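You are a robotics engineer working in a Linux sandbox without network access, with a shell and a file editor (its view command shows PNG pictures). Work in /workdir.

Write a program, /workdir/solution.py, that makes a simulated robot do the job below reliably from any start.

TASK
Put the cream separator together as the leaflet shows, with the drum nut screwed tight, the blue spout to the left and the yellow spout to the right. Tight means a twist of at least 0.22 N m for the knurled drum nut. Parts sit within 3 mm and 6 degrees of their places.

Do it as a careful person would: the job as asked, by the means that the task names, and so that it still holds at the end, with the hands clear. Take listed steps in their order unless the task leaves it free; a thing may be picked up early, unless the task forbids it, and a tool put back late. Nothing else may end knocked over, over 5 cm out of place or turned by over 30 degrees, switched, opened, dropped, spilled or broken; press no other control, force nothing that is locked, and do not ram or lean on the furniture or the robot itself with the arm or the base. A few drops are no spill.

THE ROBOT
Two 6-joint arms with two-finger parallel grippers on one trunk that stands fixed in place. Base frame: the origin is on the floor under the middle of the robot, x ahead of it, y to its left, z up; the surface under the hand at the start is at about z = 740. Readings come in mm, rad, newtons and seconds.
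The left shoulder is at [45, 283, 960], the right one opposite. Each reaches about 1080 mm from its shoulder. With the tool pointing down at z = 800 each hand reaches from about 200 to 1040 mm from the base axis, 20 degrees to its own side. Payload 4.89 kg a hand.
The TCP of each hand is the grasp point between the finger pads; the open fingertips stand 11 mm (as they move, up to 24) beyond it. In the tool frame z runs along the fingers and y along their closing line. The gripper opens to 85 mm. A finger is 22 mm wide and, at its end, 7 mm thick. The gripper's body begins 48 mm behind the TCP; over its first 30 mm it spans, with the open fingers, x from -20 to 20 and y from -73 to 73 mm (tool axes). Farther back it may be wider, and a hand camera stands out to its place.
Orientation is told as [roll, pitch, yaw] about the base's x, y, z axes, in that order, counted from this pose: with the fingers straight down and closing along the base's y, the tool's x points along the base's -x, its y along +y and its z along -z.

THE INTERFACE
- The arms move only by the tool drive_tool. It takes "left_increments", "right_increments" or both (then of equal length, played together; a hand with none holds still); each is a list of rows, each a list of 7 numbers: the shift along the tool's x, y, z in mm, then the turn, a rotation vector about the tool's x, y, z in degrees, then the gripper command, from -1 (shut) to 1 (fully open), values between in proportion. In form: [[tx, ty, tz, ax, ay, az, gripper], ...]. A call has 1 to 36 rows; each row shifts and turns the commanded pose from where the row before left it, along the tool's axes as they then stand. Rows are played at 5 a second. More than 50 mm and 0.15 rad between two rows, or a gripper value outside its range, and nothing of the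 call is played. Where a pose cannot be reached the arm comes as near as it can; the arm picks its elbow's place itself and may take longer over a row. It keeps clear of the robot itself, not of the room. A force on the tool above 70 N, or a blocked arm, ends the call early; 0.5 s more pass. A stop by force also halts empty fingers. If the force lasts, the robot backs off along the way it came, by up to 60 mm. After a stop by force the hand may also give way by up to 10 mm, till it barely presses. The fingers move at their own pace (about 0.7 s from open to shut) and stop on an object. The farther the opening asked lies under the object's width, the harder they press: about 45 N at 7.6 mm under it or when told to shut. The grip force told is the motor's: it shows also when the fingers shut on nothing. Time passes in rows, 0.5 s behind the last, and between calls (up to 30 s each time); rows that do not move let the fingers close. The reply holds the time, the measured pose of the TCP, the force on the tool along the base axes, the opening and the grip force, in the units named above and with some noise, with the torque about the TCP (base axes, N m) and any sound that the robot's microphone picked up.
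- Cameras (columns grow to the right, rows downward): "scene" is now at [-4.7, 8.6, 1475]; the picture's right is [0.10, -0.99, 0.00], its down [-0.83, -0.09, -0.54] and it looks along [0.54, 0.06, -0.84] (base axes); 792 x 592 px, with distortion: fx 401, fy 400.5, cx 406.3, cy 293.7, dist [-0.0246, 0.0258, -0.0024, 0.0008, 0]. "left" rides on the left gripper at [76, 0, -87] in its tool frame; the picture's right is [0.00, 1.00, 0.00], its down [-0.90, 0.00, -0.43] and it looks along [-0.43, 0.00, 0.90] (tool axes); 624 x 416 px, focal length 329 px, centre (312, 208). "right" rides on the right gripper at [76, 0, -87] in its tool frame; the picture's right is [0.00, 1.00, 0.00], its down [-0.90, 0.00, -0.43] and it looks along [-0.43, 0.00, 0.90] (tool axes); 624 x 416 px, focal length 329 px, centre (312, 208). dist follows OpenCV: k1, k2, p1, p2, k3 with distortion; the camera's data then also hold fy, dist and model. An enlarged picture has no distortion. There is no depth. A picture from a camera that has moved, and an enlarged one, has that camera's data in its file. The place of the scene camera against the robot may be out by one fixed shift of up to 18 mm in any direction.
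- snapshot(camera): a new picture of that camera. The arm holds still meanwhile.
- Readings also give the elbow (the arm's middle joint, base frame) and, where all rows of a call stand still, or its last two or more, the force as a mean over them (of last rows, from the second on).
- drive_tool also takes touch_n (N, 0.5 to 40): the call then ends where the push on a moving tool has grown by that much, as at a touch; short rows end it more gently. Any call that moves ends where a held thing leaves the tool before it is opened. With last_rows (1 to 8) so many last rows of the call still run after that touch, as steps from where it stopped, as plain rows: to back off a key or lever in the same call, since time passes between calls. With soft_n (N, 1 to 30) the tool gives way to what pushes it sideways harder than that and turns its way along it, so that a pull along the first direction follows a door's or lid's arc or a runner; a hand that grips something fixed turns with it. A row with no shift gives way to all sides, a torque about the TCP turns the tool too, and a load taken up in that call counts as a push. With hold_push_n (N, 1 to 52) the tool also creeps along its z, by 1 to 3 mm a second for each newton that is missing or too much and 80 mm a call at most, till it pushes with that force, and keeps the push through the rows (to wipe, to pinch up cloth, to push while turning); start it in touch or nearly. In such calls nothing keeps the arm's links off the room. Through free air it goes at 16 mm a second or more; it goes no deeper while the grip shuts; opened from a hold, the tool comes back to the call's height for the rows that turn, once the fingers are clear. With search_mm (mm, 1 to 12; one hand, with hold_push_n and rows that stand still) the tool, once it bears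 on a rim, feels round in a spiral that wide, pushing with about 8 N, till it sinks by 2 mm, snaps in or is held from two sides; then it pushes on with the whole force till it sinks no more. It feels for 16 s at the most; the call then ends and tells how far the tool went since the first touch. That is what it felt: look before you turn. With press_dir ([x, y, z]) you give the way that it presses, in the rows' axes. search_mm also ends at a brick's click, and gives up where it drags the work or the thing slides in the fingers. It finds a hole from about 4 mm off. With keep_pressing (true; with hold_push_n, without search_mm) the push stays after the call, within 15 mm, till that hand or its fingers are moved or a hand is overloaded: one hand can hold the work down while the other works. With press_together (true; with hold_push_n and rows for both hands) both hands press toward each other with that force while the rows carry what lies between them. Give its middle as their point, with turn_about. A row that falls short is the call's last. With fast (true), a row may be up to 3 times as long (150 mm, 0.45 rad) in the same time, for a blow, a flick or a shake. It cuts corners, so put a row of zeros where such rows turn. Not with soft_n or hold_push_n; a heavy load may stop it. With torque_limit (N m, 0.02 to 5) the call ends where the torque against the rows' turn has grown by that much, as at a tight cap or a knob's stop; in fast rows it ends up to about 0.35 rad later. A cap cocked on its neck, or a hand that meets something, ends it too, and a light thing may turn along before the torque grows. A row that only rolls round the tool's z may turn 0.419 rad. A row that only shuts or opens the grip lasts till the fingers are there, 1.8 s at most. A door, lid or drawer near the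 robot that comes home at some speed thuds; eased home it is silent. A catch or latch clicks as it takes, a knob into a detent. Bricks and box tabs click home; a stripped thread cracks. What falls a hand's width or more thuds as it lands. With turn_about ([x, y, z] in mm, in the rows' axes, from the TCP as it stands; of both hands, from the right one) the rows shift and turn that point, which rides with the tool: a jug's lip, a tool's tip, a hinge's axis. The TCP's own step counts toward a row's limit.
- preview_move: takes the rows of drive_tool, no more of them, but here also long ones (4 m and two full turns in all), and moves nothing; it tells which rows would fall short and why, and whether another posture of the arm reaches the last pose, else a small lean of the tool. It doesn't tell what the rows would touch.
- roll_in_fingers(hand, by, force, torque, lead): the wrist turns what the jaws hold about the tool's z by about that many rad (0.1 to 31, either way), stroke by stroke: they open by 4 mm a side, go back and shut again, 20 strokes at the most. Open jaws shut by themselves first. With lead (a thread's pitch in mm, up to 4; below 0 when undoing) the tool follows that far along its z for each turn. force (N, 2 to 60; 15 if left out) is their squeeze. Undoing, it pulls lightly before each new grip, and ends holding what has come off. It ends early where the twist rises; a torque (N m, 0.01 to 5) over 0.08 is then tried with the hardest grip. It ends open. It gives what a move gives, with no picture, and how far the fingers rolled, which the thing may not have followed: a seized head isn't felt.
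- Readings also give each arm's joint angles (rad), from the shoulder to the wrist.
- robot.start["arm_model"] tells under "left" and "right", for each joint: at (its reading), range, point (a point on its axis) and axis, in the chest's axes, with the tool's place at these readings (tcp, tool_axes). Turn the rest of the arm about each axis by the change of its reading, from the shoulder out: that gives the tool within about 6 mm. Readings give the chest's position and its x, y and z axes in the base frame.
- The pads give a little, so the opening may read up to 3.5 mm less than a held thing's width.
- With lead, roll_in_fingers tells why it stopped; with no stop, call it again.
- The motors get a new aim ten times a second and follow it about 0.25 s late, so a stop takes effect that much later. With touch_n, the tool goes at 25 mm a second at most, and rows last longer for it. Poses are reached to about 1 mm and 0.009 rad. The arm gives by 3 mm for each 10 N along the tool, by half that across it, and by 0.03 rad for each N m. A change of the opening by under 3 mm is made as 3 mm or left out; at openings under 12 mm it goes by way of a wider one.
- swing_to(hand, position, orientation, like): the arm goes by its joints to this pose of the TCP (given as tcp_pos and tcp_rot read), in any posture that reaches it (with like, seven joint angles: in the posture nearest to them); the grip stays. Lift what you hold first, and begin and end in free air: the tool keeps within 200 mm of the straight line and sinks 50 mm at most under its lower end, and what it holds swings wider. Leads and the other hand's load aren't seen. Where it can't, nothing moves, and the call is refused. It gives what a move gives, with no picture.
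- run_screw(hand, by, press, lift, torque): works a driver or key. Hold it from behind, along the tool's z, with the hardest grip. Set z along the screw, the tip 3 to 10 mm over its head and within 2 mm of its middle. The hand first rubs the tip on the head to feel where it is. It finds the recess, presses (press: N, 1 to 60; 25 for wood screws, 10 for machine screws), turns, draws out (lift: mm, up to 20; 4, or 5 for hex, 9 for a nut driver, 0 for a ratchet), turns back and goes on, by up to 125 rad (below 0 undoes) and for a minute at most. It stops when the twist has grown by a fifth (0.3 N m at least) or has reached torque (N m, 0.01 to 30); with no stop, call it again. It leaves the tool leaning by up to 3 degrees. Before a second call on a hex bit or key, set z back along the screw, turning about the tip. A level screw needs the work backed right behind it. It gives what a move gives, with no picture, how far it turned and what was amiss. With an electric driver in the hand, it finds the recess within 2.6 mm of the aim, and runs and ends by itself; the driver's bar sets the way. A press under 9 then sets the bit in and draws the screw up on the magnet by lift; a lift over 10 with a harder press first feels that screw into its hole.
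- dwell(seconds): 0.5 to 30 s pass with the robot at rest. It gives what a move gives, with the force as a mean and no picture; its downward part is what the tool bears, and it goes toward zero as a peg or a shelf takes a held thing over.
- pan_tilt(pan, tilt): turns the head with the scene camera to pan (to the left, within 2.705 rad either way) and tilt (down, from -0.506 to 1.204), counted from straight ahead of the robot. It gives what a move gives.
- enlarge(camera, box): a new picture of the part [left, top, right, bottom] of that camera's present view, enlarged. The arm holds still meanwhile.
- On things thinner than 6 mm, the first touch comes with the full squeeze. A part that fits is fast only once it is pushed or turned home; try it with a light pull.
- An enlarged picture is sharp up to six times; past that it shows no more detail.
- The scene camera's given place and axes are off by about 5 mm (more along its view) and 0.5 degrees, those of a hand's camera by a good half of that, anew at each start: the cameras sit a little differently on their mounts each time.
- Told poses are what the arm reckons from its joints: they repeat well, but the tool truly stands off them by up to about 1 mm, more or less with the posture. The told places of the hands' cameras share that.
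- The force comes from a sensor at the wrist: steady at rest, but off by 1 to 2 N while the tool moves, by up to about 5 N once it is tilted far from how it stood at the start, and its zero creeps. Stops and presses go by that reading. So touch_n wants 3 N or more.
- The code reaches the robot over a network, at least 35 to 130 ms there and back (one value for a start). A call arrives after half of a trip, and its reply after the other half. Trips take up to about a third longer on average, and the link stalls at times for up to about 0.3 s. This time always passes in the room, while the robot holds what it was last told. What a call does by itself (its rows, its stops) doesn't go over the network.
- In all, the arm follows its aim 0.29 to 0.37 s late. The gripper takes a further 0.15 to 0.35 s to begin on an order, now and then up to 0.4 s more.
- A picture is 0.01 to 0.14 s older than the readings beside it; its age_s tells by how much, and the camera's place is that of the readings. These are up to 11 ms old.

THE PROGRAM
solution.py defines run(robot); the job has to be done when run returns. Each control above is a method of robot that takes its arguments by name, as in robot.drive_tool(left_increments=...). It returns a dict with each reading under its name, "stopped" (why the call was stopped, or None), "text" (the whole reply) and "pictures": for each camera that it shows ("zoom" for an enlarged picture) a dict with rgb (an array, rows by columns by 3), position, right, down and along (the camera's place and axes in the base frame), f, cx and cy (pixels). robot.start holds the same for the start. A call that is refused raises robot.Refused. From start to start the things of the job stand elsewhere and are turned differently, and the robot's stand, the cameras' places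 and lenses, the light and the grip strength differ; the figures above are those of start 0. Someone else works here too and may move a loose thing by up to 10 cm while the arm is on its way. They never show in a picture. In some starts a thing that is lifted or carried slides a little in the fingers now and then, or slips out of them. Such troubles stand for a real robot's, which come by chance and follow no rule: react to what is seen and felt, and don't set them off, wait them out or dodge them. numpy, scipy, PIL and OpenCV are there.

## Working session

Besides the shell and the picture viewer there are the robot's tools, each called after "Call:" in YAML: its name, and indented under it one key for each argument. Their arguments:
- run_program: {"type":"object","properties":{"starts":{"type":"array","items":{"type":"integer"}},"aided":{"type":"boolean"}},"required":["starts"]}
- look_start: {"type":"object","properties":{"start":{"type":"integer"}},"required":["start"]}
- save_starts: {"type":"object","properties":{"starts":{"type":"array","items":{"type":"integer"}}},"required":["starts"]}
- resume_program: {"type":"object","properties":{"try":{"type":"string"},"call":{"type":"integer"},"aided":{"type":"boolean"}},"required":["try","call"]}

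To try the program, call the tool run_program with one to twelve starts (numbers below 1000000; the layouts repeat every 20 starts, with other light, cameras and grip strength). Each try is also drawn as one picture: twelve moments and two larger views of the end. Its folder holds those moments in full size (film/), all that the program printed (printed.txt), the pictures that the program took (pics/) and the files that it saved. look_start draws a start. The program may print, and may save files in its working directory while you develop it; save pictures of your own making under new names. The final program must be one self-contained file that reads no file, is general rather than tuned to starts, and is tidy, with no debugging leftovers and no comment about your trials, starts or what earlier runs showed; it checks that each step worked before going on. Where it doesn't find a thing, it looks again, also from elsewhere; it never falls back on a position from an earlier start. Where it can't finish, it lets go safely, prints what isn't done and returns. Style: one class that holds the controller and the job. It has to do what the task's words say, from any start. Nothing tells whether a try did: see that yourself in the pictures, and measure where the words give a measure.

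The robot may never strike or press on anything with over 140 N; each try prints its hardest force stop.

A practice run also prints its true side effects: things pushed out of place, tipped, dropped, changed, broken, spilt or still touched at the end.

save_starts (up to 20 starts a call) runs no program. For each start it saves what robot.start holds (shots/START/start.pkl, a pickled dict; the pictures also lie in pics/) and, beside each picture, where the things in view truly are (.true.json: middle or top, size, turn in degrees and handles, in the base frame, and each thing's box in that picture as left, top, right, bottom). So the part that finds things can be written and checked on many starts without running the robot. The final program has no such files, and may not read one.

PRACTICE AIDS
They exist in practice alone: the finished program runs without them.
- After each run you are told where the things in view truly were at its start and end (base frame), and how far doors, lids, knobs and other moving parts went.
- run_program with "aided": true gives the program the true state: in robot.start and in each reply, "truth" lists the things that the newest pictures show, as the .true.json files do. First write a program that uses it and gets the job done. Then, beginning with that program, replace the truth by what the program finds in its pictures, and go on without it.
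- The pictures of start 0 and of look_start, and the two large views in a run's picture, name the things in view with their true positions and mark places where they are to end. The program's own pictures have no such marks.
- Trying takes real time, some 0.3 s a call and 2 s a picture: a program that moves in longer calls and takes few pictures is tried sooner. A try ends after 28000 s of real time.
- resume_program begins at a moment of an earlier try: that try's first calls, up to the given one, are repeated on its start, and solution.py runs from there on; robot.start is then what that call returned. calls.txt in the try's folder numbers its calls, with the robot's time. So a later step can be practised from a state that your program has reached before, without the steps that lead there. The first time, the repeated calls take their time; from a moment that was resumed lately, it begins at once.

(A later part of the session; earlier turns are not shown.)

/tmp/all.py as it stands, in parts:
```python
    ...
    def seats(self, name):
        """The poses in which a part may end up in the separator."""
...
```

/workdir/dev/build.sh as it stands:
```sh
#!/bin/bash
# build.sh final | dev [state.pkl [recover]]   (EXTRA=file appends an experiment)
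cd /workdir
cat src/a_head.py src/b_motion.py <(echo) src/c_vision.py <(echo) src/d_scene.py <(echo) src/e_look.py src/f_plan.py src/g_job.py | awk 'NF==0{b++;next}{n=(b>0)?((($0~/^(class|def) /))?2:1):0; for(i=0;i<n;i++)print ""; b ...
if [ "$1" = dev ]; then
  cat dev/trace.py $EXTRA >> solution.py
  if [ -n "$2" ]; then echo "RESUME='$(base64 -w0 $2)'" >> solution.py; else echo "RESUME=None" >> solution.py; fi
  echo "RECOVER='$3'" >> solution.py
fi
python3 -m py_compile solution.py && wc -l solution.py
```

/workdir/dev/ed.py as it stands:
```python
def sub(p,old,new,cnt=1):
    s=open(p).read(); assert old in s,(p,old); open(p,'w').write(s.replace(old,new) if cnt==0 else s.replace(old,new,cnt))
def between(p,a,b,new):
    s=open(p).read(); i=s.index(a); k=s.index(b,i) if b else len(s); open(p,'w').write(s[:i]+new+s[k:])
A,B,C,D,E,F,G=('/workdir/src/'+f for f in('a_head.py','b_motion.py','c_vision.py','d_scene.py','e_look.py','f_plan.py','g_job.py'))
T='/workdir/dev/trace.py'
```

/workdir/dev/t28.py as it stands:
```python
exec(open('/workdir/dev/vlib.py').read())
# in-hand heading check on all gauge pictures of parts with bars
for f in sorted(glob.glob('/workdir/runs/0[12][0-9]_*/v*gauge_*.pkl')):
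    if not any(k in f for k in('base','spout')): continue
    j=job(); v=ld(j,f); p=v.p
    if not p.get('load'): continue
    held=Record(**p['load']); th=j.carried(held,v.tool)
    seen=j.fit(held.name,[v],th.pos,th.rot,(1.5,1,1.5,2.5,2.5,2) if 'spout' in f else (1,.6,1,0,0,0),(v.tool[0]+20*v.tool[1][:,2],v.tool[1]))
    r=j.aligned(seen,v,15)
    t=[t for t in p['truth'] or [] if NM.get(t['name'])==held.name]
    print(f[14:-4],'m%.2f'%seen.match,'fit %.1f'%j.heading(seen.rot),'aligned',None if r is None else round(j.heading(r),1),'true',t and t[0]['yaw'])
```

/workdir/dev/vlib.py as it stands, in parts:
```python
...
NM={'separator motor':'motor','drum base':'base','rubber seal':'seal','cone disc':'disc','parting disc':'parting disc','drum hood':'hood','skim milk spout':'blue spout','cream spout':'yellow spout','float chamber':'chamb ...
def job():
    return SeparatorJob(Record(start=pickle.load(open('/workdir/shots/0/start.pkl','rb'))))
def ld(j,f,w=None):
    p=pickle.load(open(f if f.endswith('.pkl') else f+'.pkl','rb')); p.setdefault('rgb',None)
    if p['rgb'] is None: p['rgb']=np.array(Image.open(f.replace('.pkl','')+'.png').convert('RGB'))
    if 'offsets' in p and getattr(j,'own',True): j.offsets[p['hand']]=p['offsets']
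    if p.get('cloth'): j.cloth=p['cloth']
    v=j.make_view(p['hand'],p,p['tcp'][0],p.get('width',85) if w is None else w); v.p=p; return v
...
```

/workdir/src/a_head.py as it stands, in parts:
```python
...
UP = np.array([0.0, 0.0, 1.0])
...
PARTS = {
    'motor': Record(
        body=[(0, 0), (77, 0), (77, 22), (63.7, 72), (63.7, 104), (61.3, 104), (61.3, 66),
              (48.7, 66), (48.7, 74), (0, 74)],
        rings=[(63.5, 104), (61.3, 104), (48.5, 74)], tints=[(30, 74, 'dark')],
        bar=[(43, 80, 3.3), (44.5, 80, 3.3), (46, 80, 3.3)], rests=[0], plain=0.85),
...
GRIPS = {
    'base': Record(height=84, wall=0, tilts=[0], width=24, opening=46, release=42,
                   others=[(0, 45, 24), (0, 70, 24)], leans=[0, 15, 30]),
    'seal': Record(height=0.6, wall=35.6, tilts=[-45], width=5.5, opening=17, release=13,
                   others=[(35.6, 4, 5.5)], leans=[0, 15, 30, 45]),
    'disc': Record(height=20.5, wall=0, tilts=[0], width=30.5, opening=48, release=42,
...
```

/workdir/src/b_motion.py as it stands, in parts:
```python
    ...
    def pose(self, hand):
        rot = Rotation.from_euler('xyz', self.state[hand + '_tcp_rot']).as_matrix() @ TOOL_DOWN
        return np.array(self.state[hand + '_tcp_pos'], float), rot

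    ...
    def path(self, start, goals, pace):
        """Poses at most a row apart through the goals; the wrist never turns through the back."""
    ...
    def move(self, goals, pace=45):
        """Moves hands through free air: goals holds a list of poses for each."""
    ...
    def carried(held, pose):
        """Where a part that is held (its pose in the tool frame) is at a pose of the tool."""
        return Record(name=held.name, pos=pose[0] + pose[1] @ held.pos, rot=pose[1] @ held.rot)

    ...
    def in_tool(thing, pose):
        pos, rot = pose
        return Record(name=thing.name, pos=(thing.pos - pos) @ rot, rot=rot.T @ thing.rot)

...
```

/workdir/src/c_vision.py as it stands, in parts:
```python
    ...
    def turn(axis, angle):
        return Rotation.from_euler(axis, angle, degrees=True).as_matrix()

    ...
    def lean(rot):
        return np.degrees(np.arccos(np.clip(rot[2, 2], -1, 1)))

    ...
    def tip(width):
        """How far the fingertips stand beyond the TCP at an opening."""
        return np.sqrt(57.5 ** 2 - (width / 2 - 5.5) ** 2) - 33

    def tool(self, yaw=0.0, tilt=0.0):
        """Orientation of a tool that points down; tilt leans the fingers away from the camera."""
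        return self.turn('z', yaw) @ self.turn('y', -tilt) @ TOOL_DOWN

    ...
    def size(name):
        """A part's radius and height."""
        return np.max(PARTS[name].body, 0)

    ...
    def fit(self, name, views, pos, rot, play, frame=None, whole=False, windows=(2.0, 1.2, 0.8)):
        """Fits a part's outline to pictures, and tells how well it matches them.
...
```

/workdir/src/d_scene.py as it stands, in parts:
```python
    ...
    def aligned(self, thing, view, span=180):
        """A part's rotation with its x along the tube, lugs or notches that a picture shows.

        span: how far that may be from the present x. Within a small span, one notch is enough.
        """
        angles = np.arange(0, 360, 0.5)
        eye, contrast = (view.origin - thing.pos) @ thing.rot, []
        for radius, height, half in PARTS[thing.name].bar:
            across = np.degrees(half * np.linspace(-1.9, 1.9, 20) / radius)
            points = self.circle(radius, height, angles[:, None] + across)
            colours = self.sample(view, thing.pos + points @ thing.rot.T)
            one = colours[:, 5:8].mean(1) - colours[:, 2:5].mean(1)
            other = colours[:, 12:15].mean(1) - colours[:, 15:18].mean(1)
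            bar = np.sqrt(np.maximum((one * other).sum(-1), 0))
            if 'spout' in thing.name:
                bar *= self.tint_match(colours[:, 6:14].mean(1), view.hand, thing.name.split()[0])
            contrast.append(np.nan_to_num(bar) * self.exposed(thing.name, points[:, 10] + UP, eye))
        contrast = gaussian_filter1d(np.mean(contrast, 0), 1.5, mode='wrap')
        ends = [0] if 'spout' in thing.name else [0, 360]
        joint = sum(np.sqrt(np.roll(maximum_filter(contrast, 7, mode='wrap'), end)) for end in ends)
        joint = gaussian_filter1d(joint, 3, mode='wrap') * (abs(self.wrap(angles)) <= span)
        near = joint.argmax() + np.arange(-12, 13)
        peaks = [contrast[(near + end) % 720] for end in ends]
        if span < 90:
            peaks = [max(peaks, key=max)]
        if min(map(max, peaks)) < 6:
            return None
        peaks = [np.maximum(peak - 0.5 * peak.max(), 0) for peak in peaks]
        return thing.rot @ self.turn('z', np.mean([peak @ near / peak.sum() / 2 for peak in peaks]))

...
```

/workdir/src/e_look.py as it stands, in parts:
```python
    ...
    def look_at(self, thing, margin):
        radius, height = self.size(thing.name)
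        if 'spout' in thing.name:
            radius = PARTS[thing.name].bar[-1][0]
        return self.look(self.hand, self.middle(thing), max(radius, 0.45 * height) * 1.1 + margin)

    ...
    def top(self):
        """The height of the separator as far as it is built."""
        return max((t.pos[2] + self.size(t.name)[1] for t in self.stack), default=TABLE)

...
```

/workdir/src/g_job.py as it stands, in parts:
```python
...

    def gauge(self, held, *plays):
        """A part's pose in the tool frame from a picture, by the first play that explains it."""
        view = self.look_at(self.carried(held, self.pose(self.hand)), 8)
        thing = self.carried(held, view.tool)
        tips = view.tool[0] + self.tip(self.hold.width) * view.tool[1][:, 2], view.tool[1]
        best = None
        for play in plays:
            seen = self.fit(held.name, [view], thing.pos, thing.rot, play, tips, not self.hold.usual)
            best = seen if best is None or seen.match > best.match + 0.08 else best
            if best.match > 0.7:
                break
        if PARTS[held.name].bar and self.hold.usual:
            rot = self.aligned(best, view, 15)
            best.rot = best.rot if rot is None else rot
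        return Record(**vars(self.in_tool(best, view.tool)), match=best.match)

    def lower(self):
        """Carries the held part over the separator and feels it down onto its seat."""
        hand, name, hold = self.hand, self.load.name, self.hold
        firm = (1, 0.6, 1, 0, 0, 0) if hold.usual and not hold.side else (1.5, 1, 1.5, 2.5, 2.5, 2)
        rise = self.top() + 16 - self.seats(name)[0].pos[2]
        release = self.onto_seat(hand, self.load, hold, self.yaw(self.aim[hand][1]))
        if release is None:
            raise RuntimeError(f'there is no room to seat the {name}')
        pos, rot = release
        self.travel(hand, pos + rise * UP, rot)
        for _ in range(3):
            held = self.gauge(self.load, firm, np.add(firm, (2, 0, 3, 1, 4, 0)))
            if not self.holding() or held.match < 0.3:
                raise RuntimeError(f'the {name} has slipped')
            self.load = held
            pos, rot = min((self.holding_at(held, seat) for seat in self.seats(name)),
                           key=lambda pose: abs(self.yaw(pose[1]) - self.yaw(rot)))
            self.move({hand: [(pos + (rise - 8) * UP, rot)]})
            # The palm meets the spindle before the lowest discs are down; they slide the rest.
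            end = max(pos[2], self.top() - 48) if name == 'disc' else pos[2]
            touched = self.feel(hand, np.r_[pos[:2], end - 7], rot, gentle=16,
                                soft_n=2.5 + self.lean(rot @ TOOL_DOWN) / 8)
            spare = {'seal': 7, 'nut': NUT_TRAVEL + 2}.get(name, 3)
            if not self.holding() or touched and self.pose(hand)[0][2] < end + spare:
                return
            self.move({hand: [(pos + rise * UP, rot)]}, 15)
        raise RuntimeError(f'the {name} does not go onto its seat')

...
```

View /workdir/t.png

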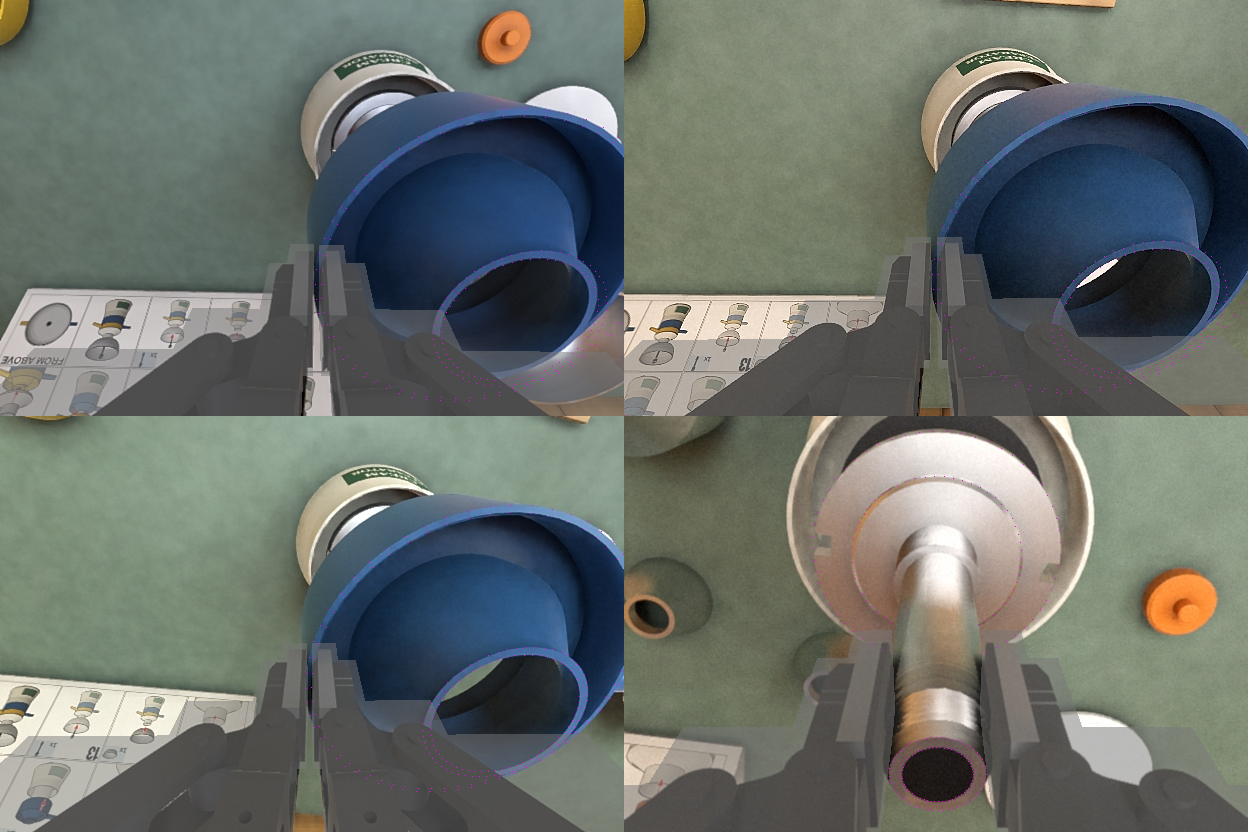

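```bash
cd /workdir && python3 - <<'E'
import sys; sys.path.insert(0,'dev')
from ed import *
sub(D,"peaks = [max(peaks, key=max)]","peaks = [peak for peak in peaks if peak.max() >= 0.4 * np.max(peaks)]")
E
cat > dev/t30.py <<'E'
exec(open('/workdir/dev/vlib.py').read())
from multiprocessing import Pool
def one(f):
    j=job(); v=ld(j,f); p=v.p
    if not p.get('load'): return
    held=Record(**p['load']); th=j.carried(held,v.tool); name=held.name
    t=[t for t in p['truth'] or [] if NM.get(t['name'])==name]
    tips=(v.tool[0]+j.tip(GRIPS[name].width)*v.tool[1][:,2],v.tool[1])
    firm=(1,.6,1,0,0,0) if not GRIPS[name].wall else (1.5,1,1.5,2.5,2.5,2)
    def err(s):
        if not t: return 'm%.2f'%s.match
        mid=s.pos+s.rot@[29*('spout' in name),0,j.size(name)[1]/2]
        tt=min(t,key=lambda t:np.linalg.norm(np.array(t['centre'])-mid))
        return 'm%.2f %s l%.1f/%d'%(s.match,np.round(np.array(tt['centre'])-mid,1),j.lean(s.rot),tt['tilt'])
    a=j.fit(name,[v],th.pos,th.rot,firm,tips)
    if a.match>0.85: return
    wide=np.add(firm,(2,0,3,1,4,0))
    b=j.fit(name,[v],th.pos,th.rot,wide,tips)
    c=j.fit(name,[v],th.pos,th.rot,wide,tips,False,(5.,3.,2.,1.2,.8))
    d=j.fit(name,[v],b.pos,b.rot,wide,tips)
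    return f'{f[14:-4]:45s} A {err(a)}\n'+' '*20+f'B {err(b)} C {err(c)} D {err(d)}'
fs=sorted(glob.glob('/workdir/runs/01[89]_*/v*gauge_*.pkl')+glob.glob('/workdir/runs/024_*/v*gauge_*.pkl'))
with Pool(4) as P:
    for r in P.map(one,fs):
        if r: print(r)
E
nproc; python3 dev/t30.py; python3 dev/t28.py | grep base
```

```text
2
018_start0/v039_gauge_disc                    A m0.80 [-1.  -0.5  1.2] l0.2/0
                    B m0.82 [-1.  -0.5  1.1] l0.4/0 C m0.82 [-1.  -0.5  1.1] l0.4/0 D m0.83 [-1.  -0.5  1.1] l0.4/0
018_start0/v047_gauge_disc                    A m0.84 [-1.2 -0.8  1. ] l0.4/1
                    B m0.84 [-1.3 -0.8  1. ] l0.8/1 C m0.84 [-1.3 -0.8  1. ] l0.8/1 D m0.85 [-1.2 -0.8  1. ] l0.8/1
018_start0/v059_gauge_nut                     A m0.78
                    B m0.78 C m0.78 D m0.79
018_start0/v071_gauge_chamber                 A m0.57 [-0.1 -0.3 -1.3] l0.0/0
                    B m0.94 [ 0.1 -0.5  0.4] l0.3/0 C m0.70 [-0.4 -0.1 -1. ] l0.8/0 D m0.94 [ 0.1 -0.5  0.4] l0.3/0
018_start2/v074_gauge_chamber                 A m0.58 [ 0.1  0.  -0.4] l0.0/0
                    B m0.97 [ 0.4 -0.2  1.3] l0.5/0 C m0.97 [ 0.4 -0.2  1.3] l0.5/0 D m0.98 [ 0.4 -0.2  1.3] l0.5/0
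018_start2/v078_gauge_float                   A m0.84 [-0.  -0.2  0.7] l0.0/0
                    B m0.87 [-0.1 -0.2  0.8] l0.2/0 C m0.87 [-0.1 -0.2  0.8] l0.2/0 D m0.88 [-0.1 -0.2  0.8] l0.2/0
018_start2/v082_gauge_bowl                    A m0.67 [-0.8  0.5  0. ] l0.1/0
                    B m0.79 [0.4 0.  2. ] l0.9/0 C m0.79 [0.4 0.  2. ] l1.0/0 D m0.89 [ 0.2 -0.   2.6] l1.6/0
018_start7/v022_gauge_base                    A m0.85 [ 0.6 -0.7  1.4] l0.0/1
                    B m0.93 [ 0.4 -0.6  1. ] l0.6/1 C m0.93 [ 0.4 -0.6  1. ] l0.6/1 D m0.93 [ 0.4 -0.6  1. ] l0.6/1
018_start7/v054_gauge_parting-disc            A m0.84 [-0.  -0.6  1. ] l0.1/0
                    B m0.84 [-0.  -0.6  1. ] l0.3/0 C m0.84 [-0.  -0.6  1. ] l0.3/0 D m0.84 [-0.1 -0.6  1. ] l0.3/0
018_start7/v062_gauge_nut                     A m0.82
                    B m0.83 C m0.83 D m0.83
018_start7/v066_gauge_blue-spout              A m0.55 [ 0.6 -1.5 -7. ] l2.2/4
                    B m0.81 [-0.7 -1.5 -1.3] l3.1/4 C m0.51 [-2.9 -1.3 -0.4] l3.9/4 D m1.03 [-0.1 -0.4  1.8] l4.3/4
019_start1/v031_gauge_disc                    A m0.10 [ 1.2 -0.4 -3.9] l0.0/1
                    B m0.95 [ 0.2 -0.6  0.6] l0.3/1 C m0.95 [ 0.2 -0.6  0.6] l0.3/1 D m0.95 [ 0.2 -0.6  0.6] l0.3/1
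019_start1/v066_gauge_blue-spout              A m0.79 [-1.  -0.6  0. ] l3.0/4
                    B m1.01 [-0.4 -0.1  1.8] l3.9/4 C m1.01 [-0.4 -0.1  1.8] l3.9/4 D m1.03 [-0.4 -0.1  1.8] l3.9/4
019_start1/v074_gauge_chamber                 A m0.51 [-0.3 -1.  -0.1] l0.0/0
                    B m1.01 [-0.1 -1.2  1.6] l0.6/0 C m0.60 [-0.5 -0.7  0.2] l0.6/0 D m1.03 [-0.1 -1.3  1.6] l0.7/0
019_start1/v091_gauge_float                   A m0.84 [-0.3 -1.1  1.2] l0.0/0
                    B m0.89 [-0.4 -1.   1.2] l0.9/0 C m0.89 [-0.4 -1.   1.2] l0.9/0 D m0.91 [-0.4 -1.   1.2] l1.0/0
019_start1/v095_gauge_bowl                    A m0.54 [-0.5 -0.6 -0.3] l0.0/0
                    B m1.08 [ 0.3 -1.3  2.3] l1.4/0 C m1.08 [ 0.3 -1.3  2.3] l1.4/0 D m1.10 [ 0.1 -1.4  2.6] l1.8/0
019_start3/v062_gauge_nut                     A m0.83
                    B m0.84 C m0.84 D m0.84
019_start3/v066_gauge_blue-spout              A m0.76 [-1.7 -0.9 -2.2] l2.2/3
                    B m1.01 [-1.  -0.2  0.6] l2.8/3 C m1.01 [-1.  -0.2  0.6] l2.8/3 D m1.03 [-1.  -0.1  0.6] l2.8/3
019_start5/v067_gauge_blue-spout              A m0.71 [-0.7 -1.5 -6.2] l3.8/4
                    B m1.03 [0.2 0.5 0.8] l3.8/4 C m1.03 [0.2 0.5 0.8] l3.8/4 D m1.05 [0.2 0.6 0.8] l3.8/4
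019_start5/v075_gauge_chamber                 A m0.55 [-0.5 -0.3 -0.6] l0.0/0
                    B m0.81 [ 0.  -0.2 -1.2] l1.3/0 C m0.98 [-0.3 -0.2  1. ] l0.3/0 D m0.97 [-0.3 -0.2  1. ] l0.4/0
019_start5/v079_gauge_float                   A m0.78 [0.6 0.2 0.9] l0.0/0
                    B m0.79 [0.5 0.2 1.1] l0.0/0 C m0.79 [0.5 0.2 1.2] l0.0/0 D m0.79 [0.5 0.2 1.1] l0.0/0
019_start6/v064_gauge_blue-spout              A m0.84 [0.1 0.9 0.5] l1.3/2
                    B m0.85 [ 0.1  1.5 -0. ] l2.6/2 C m0.54 [0.7 0.8 0.9] l4.5/2 D m1.02 [0.2 0.1 1.1] l1.9/2
019_start8/v025_gauge_base                    A m0.83 [-0.8 -0.3  2.3] l0.0/1
                    B m1.04 [-0. -0.  1.] l0.8/1 C m1.04 [-0. -0.  1.] l0.8/1 D m1.05 [-0. -0.  1.] l0.8/1
019_start8/v101_gauge_disc                    A m0.69 [-0.8  0.3  1.3] l0.0/2
                    B m0.94 [-0.9  0.3  1.4] l1.2/2 C m0.94 [-0.9  0.3  1.4] l1.2/2 D m0.95 [-0.9  0.3  1.4] l1.3/2
024_start1/v087_gauge_blue-spout              A m0.52 [-1.5 -1.4 -8.7] l2.6/5
                    B m0.72 [-3.3 -1.8 -3.4] l3.4/5 C m0.73 [-2.8 -1.  -1. ] l3.5/5 D m0.97 [-2.2 -0.2  1.1] l4.6/5
024_start1/v103_gauge_bowl                    A m0.59 [-0.7 -0.3 -1.7] l0.0/0
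                    B m1.09 [-0.1 -0.7  0.8] l0.5/0 C m1.09 [-0.1 -0.7  0.8] l0.4/0 D m1.10 [-0.4 -0.8  1.3] l0.9/0
014_start0/v018_gauge_base m0.96 fit 89.2 aligned 88.7 true -90.0
015_start0/v018_gauge_base m0.78 fit 90.4 aligned 90.5 true -90.0
018_start0/v019_gauge_base m0.94 fit 89.8 aligned 89.2 true -90.0
018_start2/v022_gauge_base m0.94 fit 89.2 aligned 89.2 true -91.0
018_start7/v022_gauge_base m0.85 fit 89.7 aligned 87.9 true -90.0
019_start1/v019_gauge_base m0.94 fit 89.9 aligned 90.4 true 90.0
019_start3/v022_gauge_base m0.94 fit 89.4 aligned 89.6 true 89.0
019_start5/v019_gauge_base m1.10 fit 89.7 aligned 89.6 true -90.0
019_start6/v019_gauge_base m0.97 fit 89.9 aligned 89.8 true 90.0
019_start8/v025_gauge_base m0.83 fit 90.9 aligned 90.7 true 91.0
024_start1/v021_gauge_base m1.00 fit 90.0 aligned 90.4 true 90.0
024_start3/v024_gauge_base m0.90 fit 88.8 aligned 85.6 true 85.0
024_start3/v025_gauge_base m1.03 fit 88.7 aligned 85.4 true 85.0
024_start3/v026_gauge_base m1.02 fit 88.7 aligned 85.4 true 85.0
```

```bash
cd /workdir && python3 - <<'E'
import sys; sys.path.insert(0,'dev')
from ed import *
between(G,"    def gauge(self","    def lower",'''    def gauge(self, held, *plays):
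        """A part's pose in the tool frame from a picture, with as many plays as it takes."""
        view = self.look_at(self.carried(held, self.pose(self.hand)), 8)
        tips = view.tool[0] + self.tip(self.hold.width) * view.tool[1][:, 2], view.tool[1]
        best = Record(**vars(self.carried(held, view.tool)), match=-1)
        for play in plays:
            seen = self.fit(held.name, [view], best.pos, best.rot, play, tips, not self.hold.usual)
            best = seen if seen.match > best.match + 0.05 else best
            if best.match > 0.85:
                break
        rot = self.aligned(best, view, 15) if PARTS[held.name].bar and self.hold.usual else None
        if rot is not None and self.between(rot, best.rot) > 2.5:
            best.rot = rot
        return Record(**vars(self.in_tool(best, view.tool)), match=best.match)

''')
sub(G,'''        for _ in range(3):
            held = self.gauge(self.load, firm, np.add(firm, (2, 0, 3, 1, 4, 0)))
''','''        for twist in (0, 2, -2) if name == 'base' else (0, 0, 0):
            held = self.gauge(self.load, firm, slid, slid)
''')
sub(G,'''        rise = self.top() + 16 - self.seats(name)[0].pos[2]
''','''        slid = np.add(firm, (2, 0, 3, 1, 4, 0))
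        rise = self.top() + 16 - self.seats(name)[0].pos[2]
''')
sub(G,'''            self.move({hand: [(pos + (rise - 8) * UP, rot)]})
''','''            rot = self.turn('z', twist) @ rot
            self.move({hand: [(pos + (rise - 8) * UP, rot)]})
''')
E
dev/build.sh dev
```

```text
1760 solution.py
```

```bash
cd /workdir && tail -3 runs/023_start0/calls.txt; tail -5 runs/023_start0/log.txt | cut -c1-200; dev/build.sh dev runs/023_start0/state_c0211.pkl recover; cat dev/tip.py
```

```text
209 384.1 s drive_tool
210 384.2 s snapshot
211 384.4 s snapshot
[355s c188] truth [{'name': 'drum base', 'centre': [318.0, -56.0, 768.0], 'size': [94.0, 94.0, 119.0], 'yaw': -152.0, 'tilt': 108, 'foot_top_z': [697.0, 840.0]}]
[371s c198]   recognise [chamber, <views>, [592.7 269.9 783.4]] -> None  v056_examine_chamber 
[371s c198]   examine [chamber, [592.7 269.9 782.4]] -> False  
[371s c198] truth [{'name': 'float chamber', 'centre': [580.0, 286.0, 781.0], 'size': [128.0, 128.0, 62.0], 'yaw': 36.0, 'tilt': 124, 'foot_top_z': [690.0, 872.0]}]
[384s c211] end
1760 solution.py

def tip_over(job,name,lean):
    keep=GRIPS[name].leans; GRIPS[name].leans=[lean]
    try:
        thing=min((t for t in job.loose if t.name==name and job.lean(t.rot)<5),key=lambda t:abs(t.pos[1]))
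        holds=[Record(**{**vars(h),'cost':h.cost+(job.landing(h)[1]/40)**2}) for h in job.usual_holds(name)+job.other_holds(name) if job.landing(h)]
        way=job.plan(thing,holds,job.onto_table); job.say('tip',name,lean,_f(way))
        if way and job.pick(thing,way): job.set_down()
        else: print('not tipped',name)
    except RuntimeError as e: print('ERR',name,e); job.empty_hand()
    finally: GRIPS[name].leans=keep
def run(robot):
    job=Traced(robot); job.f0={h:robot.start['pictures'][h]['f'] for h in SIDE}
    try:
        job.take_stock(job.find_motor(0)); job.save_state()
        for name,lean in TIPS: tip_over(job,name,lean)
        job.save_state()
        job.survey(0)
        for t in [t for t in job.loose if job.lean(t.rot)>25]:
            job.examine(t.name,job.middle(t)+[12,-15,0]); job.say('truth',[x for x in job.truth if _NM.get(x['name'])==t.name and x['tilt']>3])
        job.survey(60); job.save_state()
    except Exception: _tb.print_exc(file=__import__('sys').stdout)
    job.say('end')
TIPS=[('disc',140),('disc',117),('parting disc',140),('float',100),('nut',90),('stopper',90),('hood',118),('base',108),('chamber',123)]
```

Call:
resume_program:
  try: "023_start0"
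  call: 211
  aided: true

```text
start 0: the program ran to its end; ended at 2798 s after 975 calls; force stops 3, the hardest at 74 N; side effects: none; picture: runs/025_start0/film.png
truly, at the start (base frame, mm): separator motor middle [470.0, 100.0, 792.0], turned -90.0 degrees; drum base middle [295.0, -92.0, 799.0], turned -84.0 degrees; rubber seal middle [273.0, 176.0, 759.0], turned -95.0 degrees; cone disc middle [456.0, -133.0, 753.0], turned -81.0 degrees; cone disc middle [608.0, -107.0, 753.0], turned 73.0 degrees; cone disc middle [472.0, -225.0, 753.0], turned -77.0 degrees; cone disc middle [559.0, -359.0, 753.0], turned -50.0 degrees; cone disc middle [611.0, 94.0, 753.0], turned 35.0 degrees; cone disc middle [612.0, -256.0, 753.0], turned 150.0 degrees; parting disc middle [516.0, -473.0, 755.0], turned -49.0 degrees; drum hood middle [443.0, -322.0, 786.0], turned -89.0 degrees; skim milk spout middle [310.0, 429.0, 777.0], turned 93.0 degrees; cream spout middle [299.0, -271.0, 763.0], turned -87.0 degrees; float chamber middle [584.0, 266.0, 771.0], turned -5.0 degrees; float middle [427.0, 423.0, 752.0], turned -173.0 degrees; milk bowl middle [596.0, 506.0, 781.0], turned 113.0 degrees
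truly, at the end (base frame, mm): separator motor middle [470.0, 100.0, 792.0], turned -90.0 degrees; drum base middle [471.0, 100.0, 873.0], turned 90.0 degrees; rubber seal middle [471.0, 99.0, 825.0], turned -95.0 degrees; cone disc middle [471.0, 100.0, 848.0], turned -78.0 degrees; cone disc middle [471.0, 100.0, 856.0], turned 72.0 degrees; cone disc middle [472.0, -225.0, 753.0], turned -77.0 degrees; cone disc middle [471.0, 100.0, 872.0], turned -49.0 degrees; cone disc middle [471.0, 100.0, 840.0], turned 37.0 degrees; cone disc middle [471.0, 100.0, 864.0], turned 150.0 degrees; parting disc middle [516.0, -473.0, 755.0], turned -49.0 degrees; drum hood middle [420.0, -385.0, 777.0], turned 166.0 degrees; skim milk spout middle [310.0, 516.0, 777.0], turned 94.0 degrees; cream spout middle [299.0, -271.0, 763.0], turned -87.0 degrees; float chamber middle [580.0, 286.0, 781.0], turned 36.0 degrees; float middle [436.0, 259.0, 762.0], turned -165.0 degrees; milk bowl middle [596.0, 506.0, 781.0], turned 113.0 degrees
hood, <views>, [ 766.  -290.   767.1]] -> None  v368_examine_hood cpu15.5
[2506s c1080]   examine [hood, [ 766.  -290.   767.1]] -> False  cpu16.1
[2536s c1089]   recognise [hood, <views>, [ 438.  -402.   767.1]] -> None  v371_examine_hood cpu15.1
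[2536s c1089]   examine [hood, [ 438.  -402.   767.1]] -> False  cpu15.7
[2564s c1098]   recognise [hood, <views>, [522.  -54.  767.1]] -> None  v374_examine_hood cpu14.7
[2564s c1098]   examine [hood, [522.  -54.  767.1]] -> False  cpu15.2
[2595s c1108]   recognise [hood, <views>, [470.5 100.3 960.1]] -> None  v377_examine_hood cpu15.7
[2595s c1108]   examine [hood, [470.5 100.3 960.1]] -> False  cpu16.3
[2624s c1117]   recognise [hood, <views>, [470.5 100.3 885.1]] -> None  v380_examine_hood cpu13.2
[2624s c1117]   examine [hood, [470.5 100.3 885.1]] -> False  cpu13.8
[2652s c1127]   recognise [chamber, <views>, [ 758.  -282.   783.4]] -> None  v383_examine_chamber cpu14.8
[2652s c1127]   examine [chamber, [ 758.  -282.   783.4]] -> False  cpu15.2
[2683s c1137]   recognise [chamber, <views>, [594.  302.  783.4]] -> <chamber [573.1 310.5 798.2] h112.8 l123.7 m0.63> |
[2683s c1137]   examine [chamber, [594.  302.  783.4]] -> True  cpu16.0
[2716s c1147]   recognise [float, <views>, [522.  -58.  755.4]] -> None  v389_examine_float cpu8.0
[2716s c1147]   examine [float, [522.  -58.  755.4]] -> False  cpu8.4
[2736s c1156]   recognise [float, <views>, [ 770.  -290.   755.4]] -> None  v392_examine_float cpu8.4
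[2736s c1156]   examine [float, [ 770.  -290.   755.4]] -> False  cpu8.9
[2761s c1166]   recognise [float, <views>, [442.  258.  755.4]] -> <float [439.5 247.7 761.8] h-166.6 l89.9 m1.02> | tru
[2761s c1166]   examine [float, [442.  258.  755.4]] -> True  cpu8.9
[2794s c1185]    STOP stopped in row 15 (right hand): the force on the tool passed its limit at 74 N (the readings are f
[2794s c1185] examine RAISED RuntimeError('stopped in row 15 (right hand): the force on the tool passed its limit at 74 
Trouble: stopped in row 15 (right hand): the force on the tool passed its limit at 74 N (the readings are from after the stop); the commanded pose is now the measured one.
Stopped: stopped in row 15 (right hand): the force on the tool passed its limit at 74 N (the readings are from after the stop); the commanded pose is now the measured one. Not fitted: disc, parting disc, hood, nut, blue spout, yellow spout, chamber, float, bowl, stopper.
The hands could not be drawn back: the right arm fell short.
[2798s c1186] end
```

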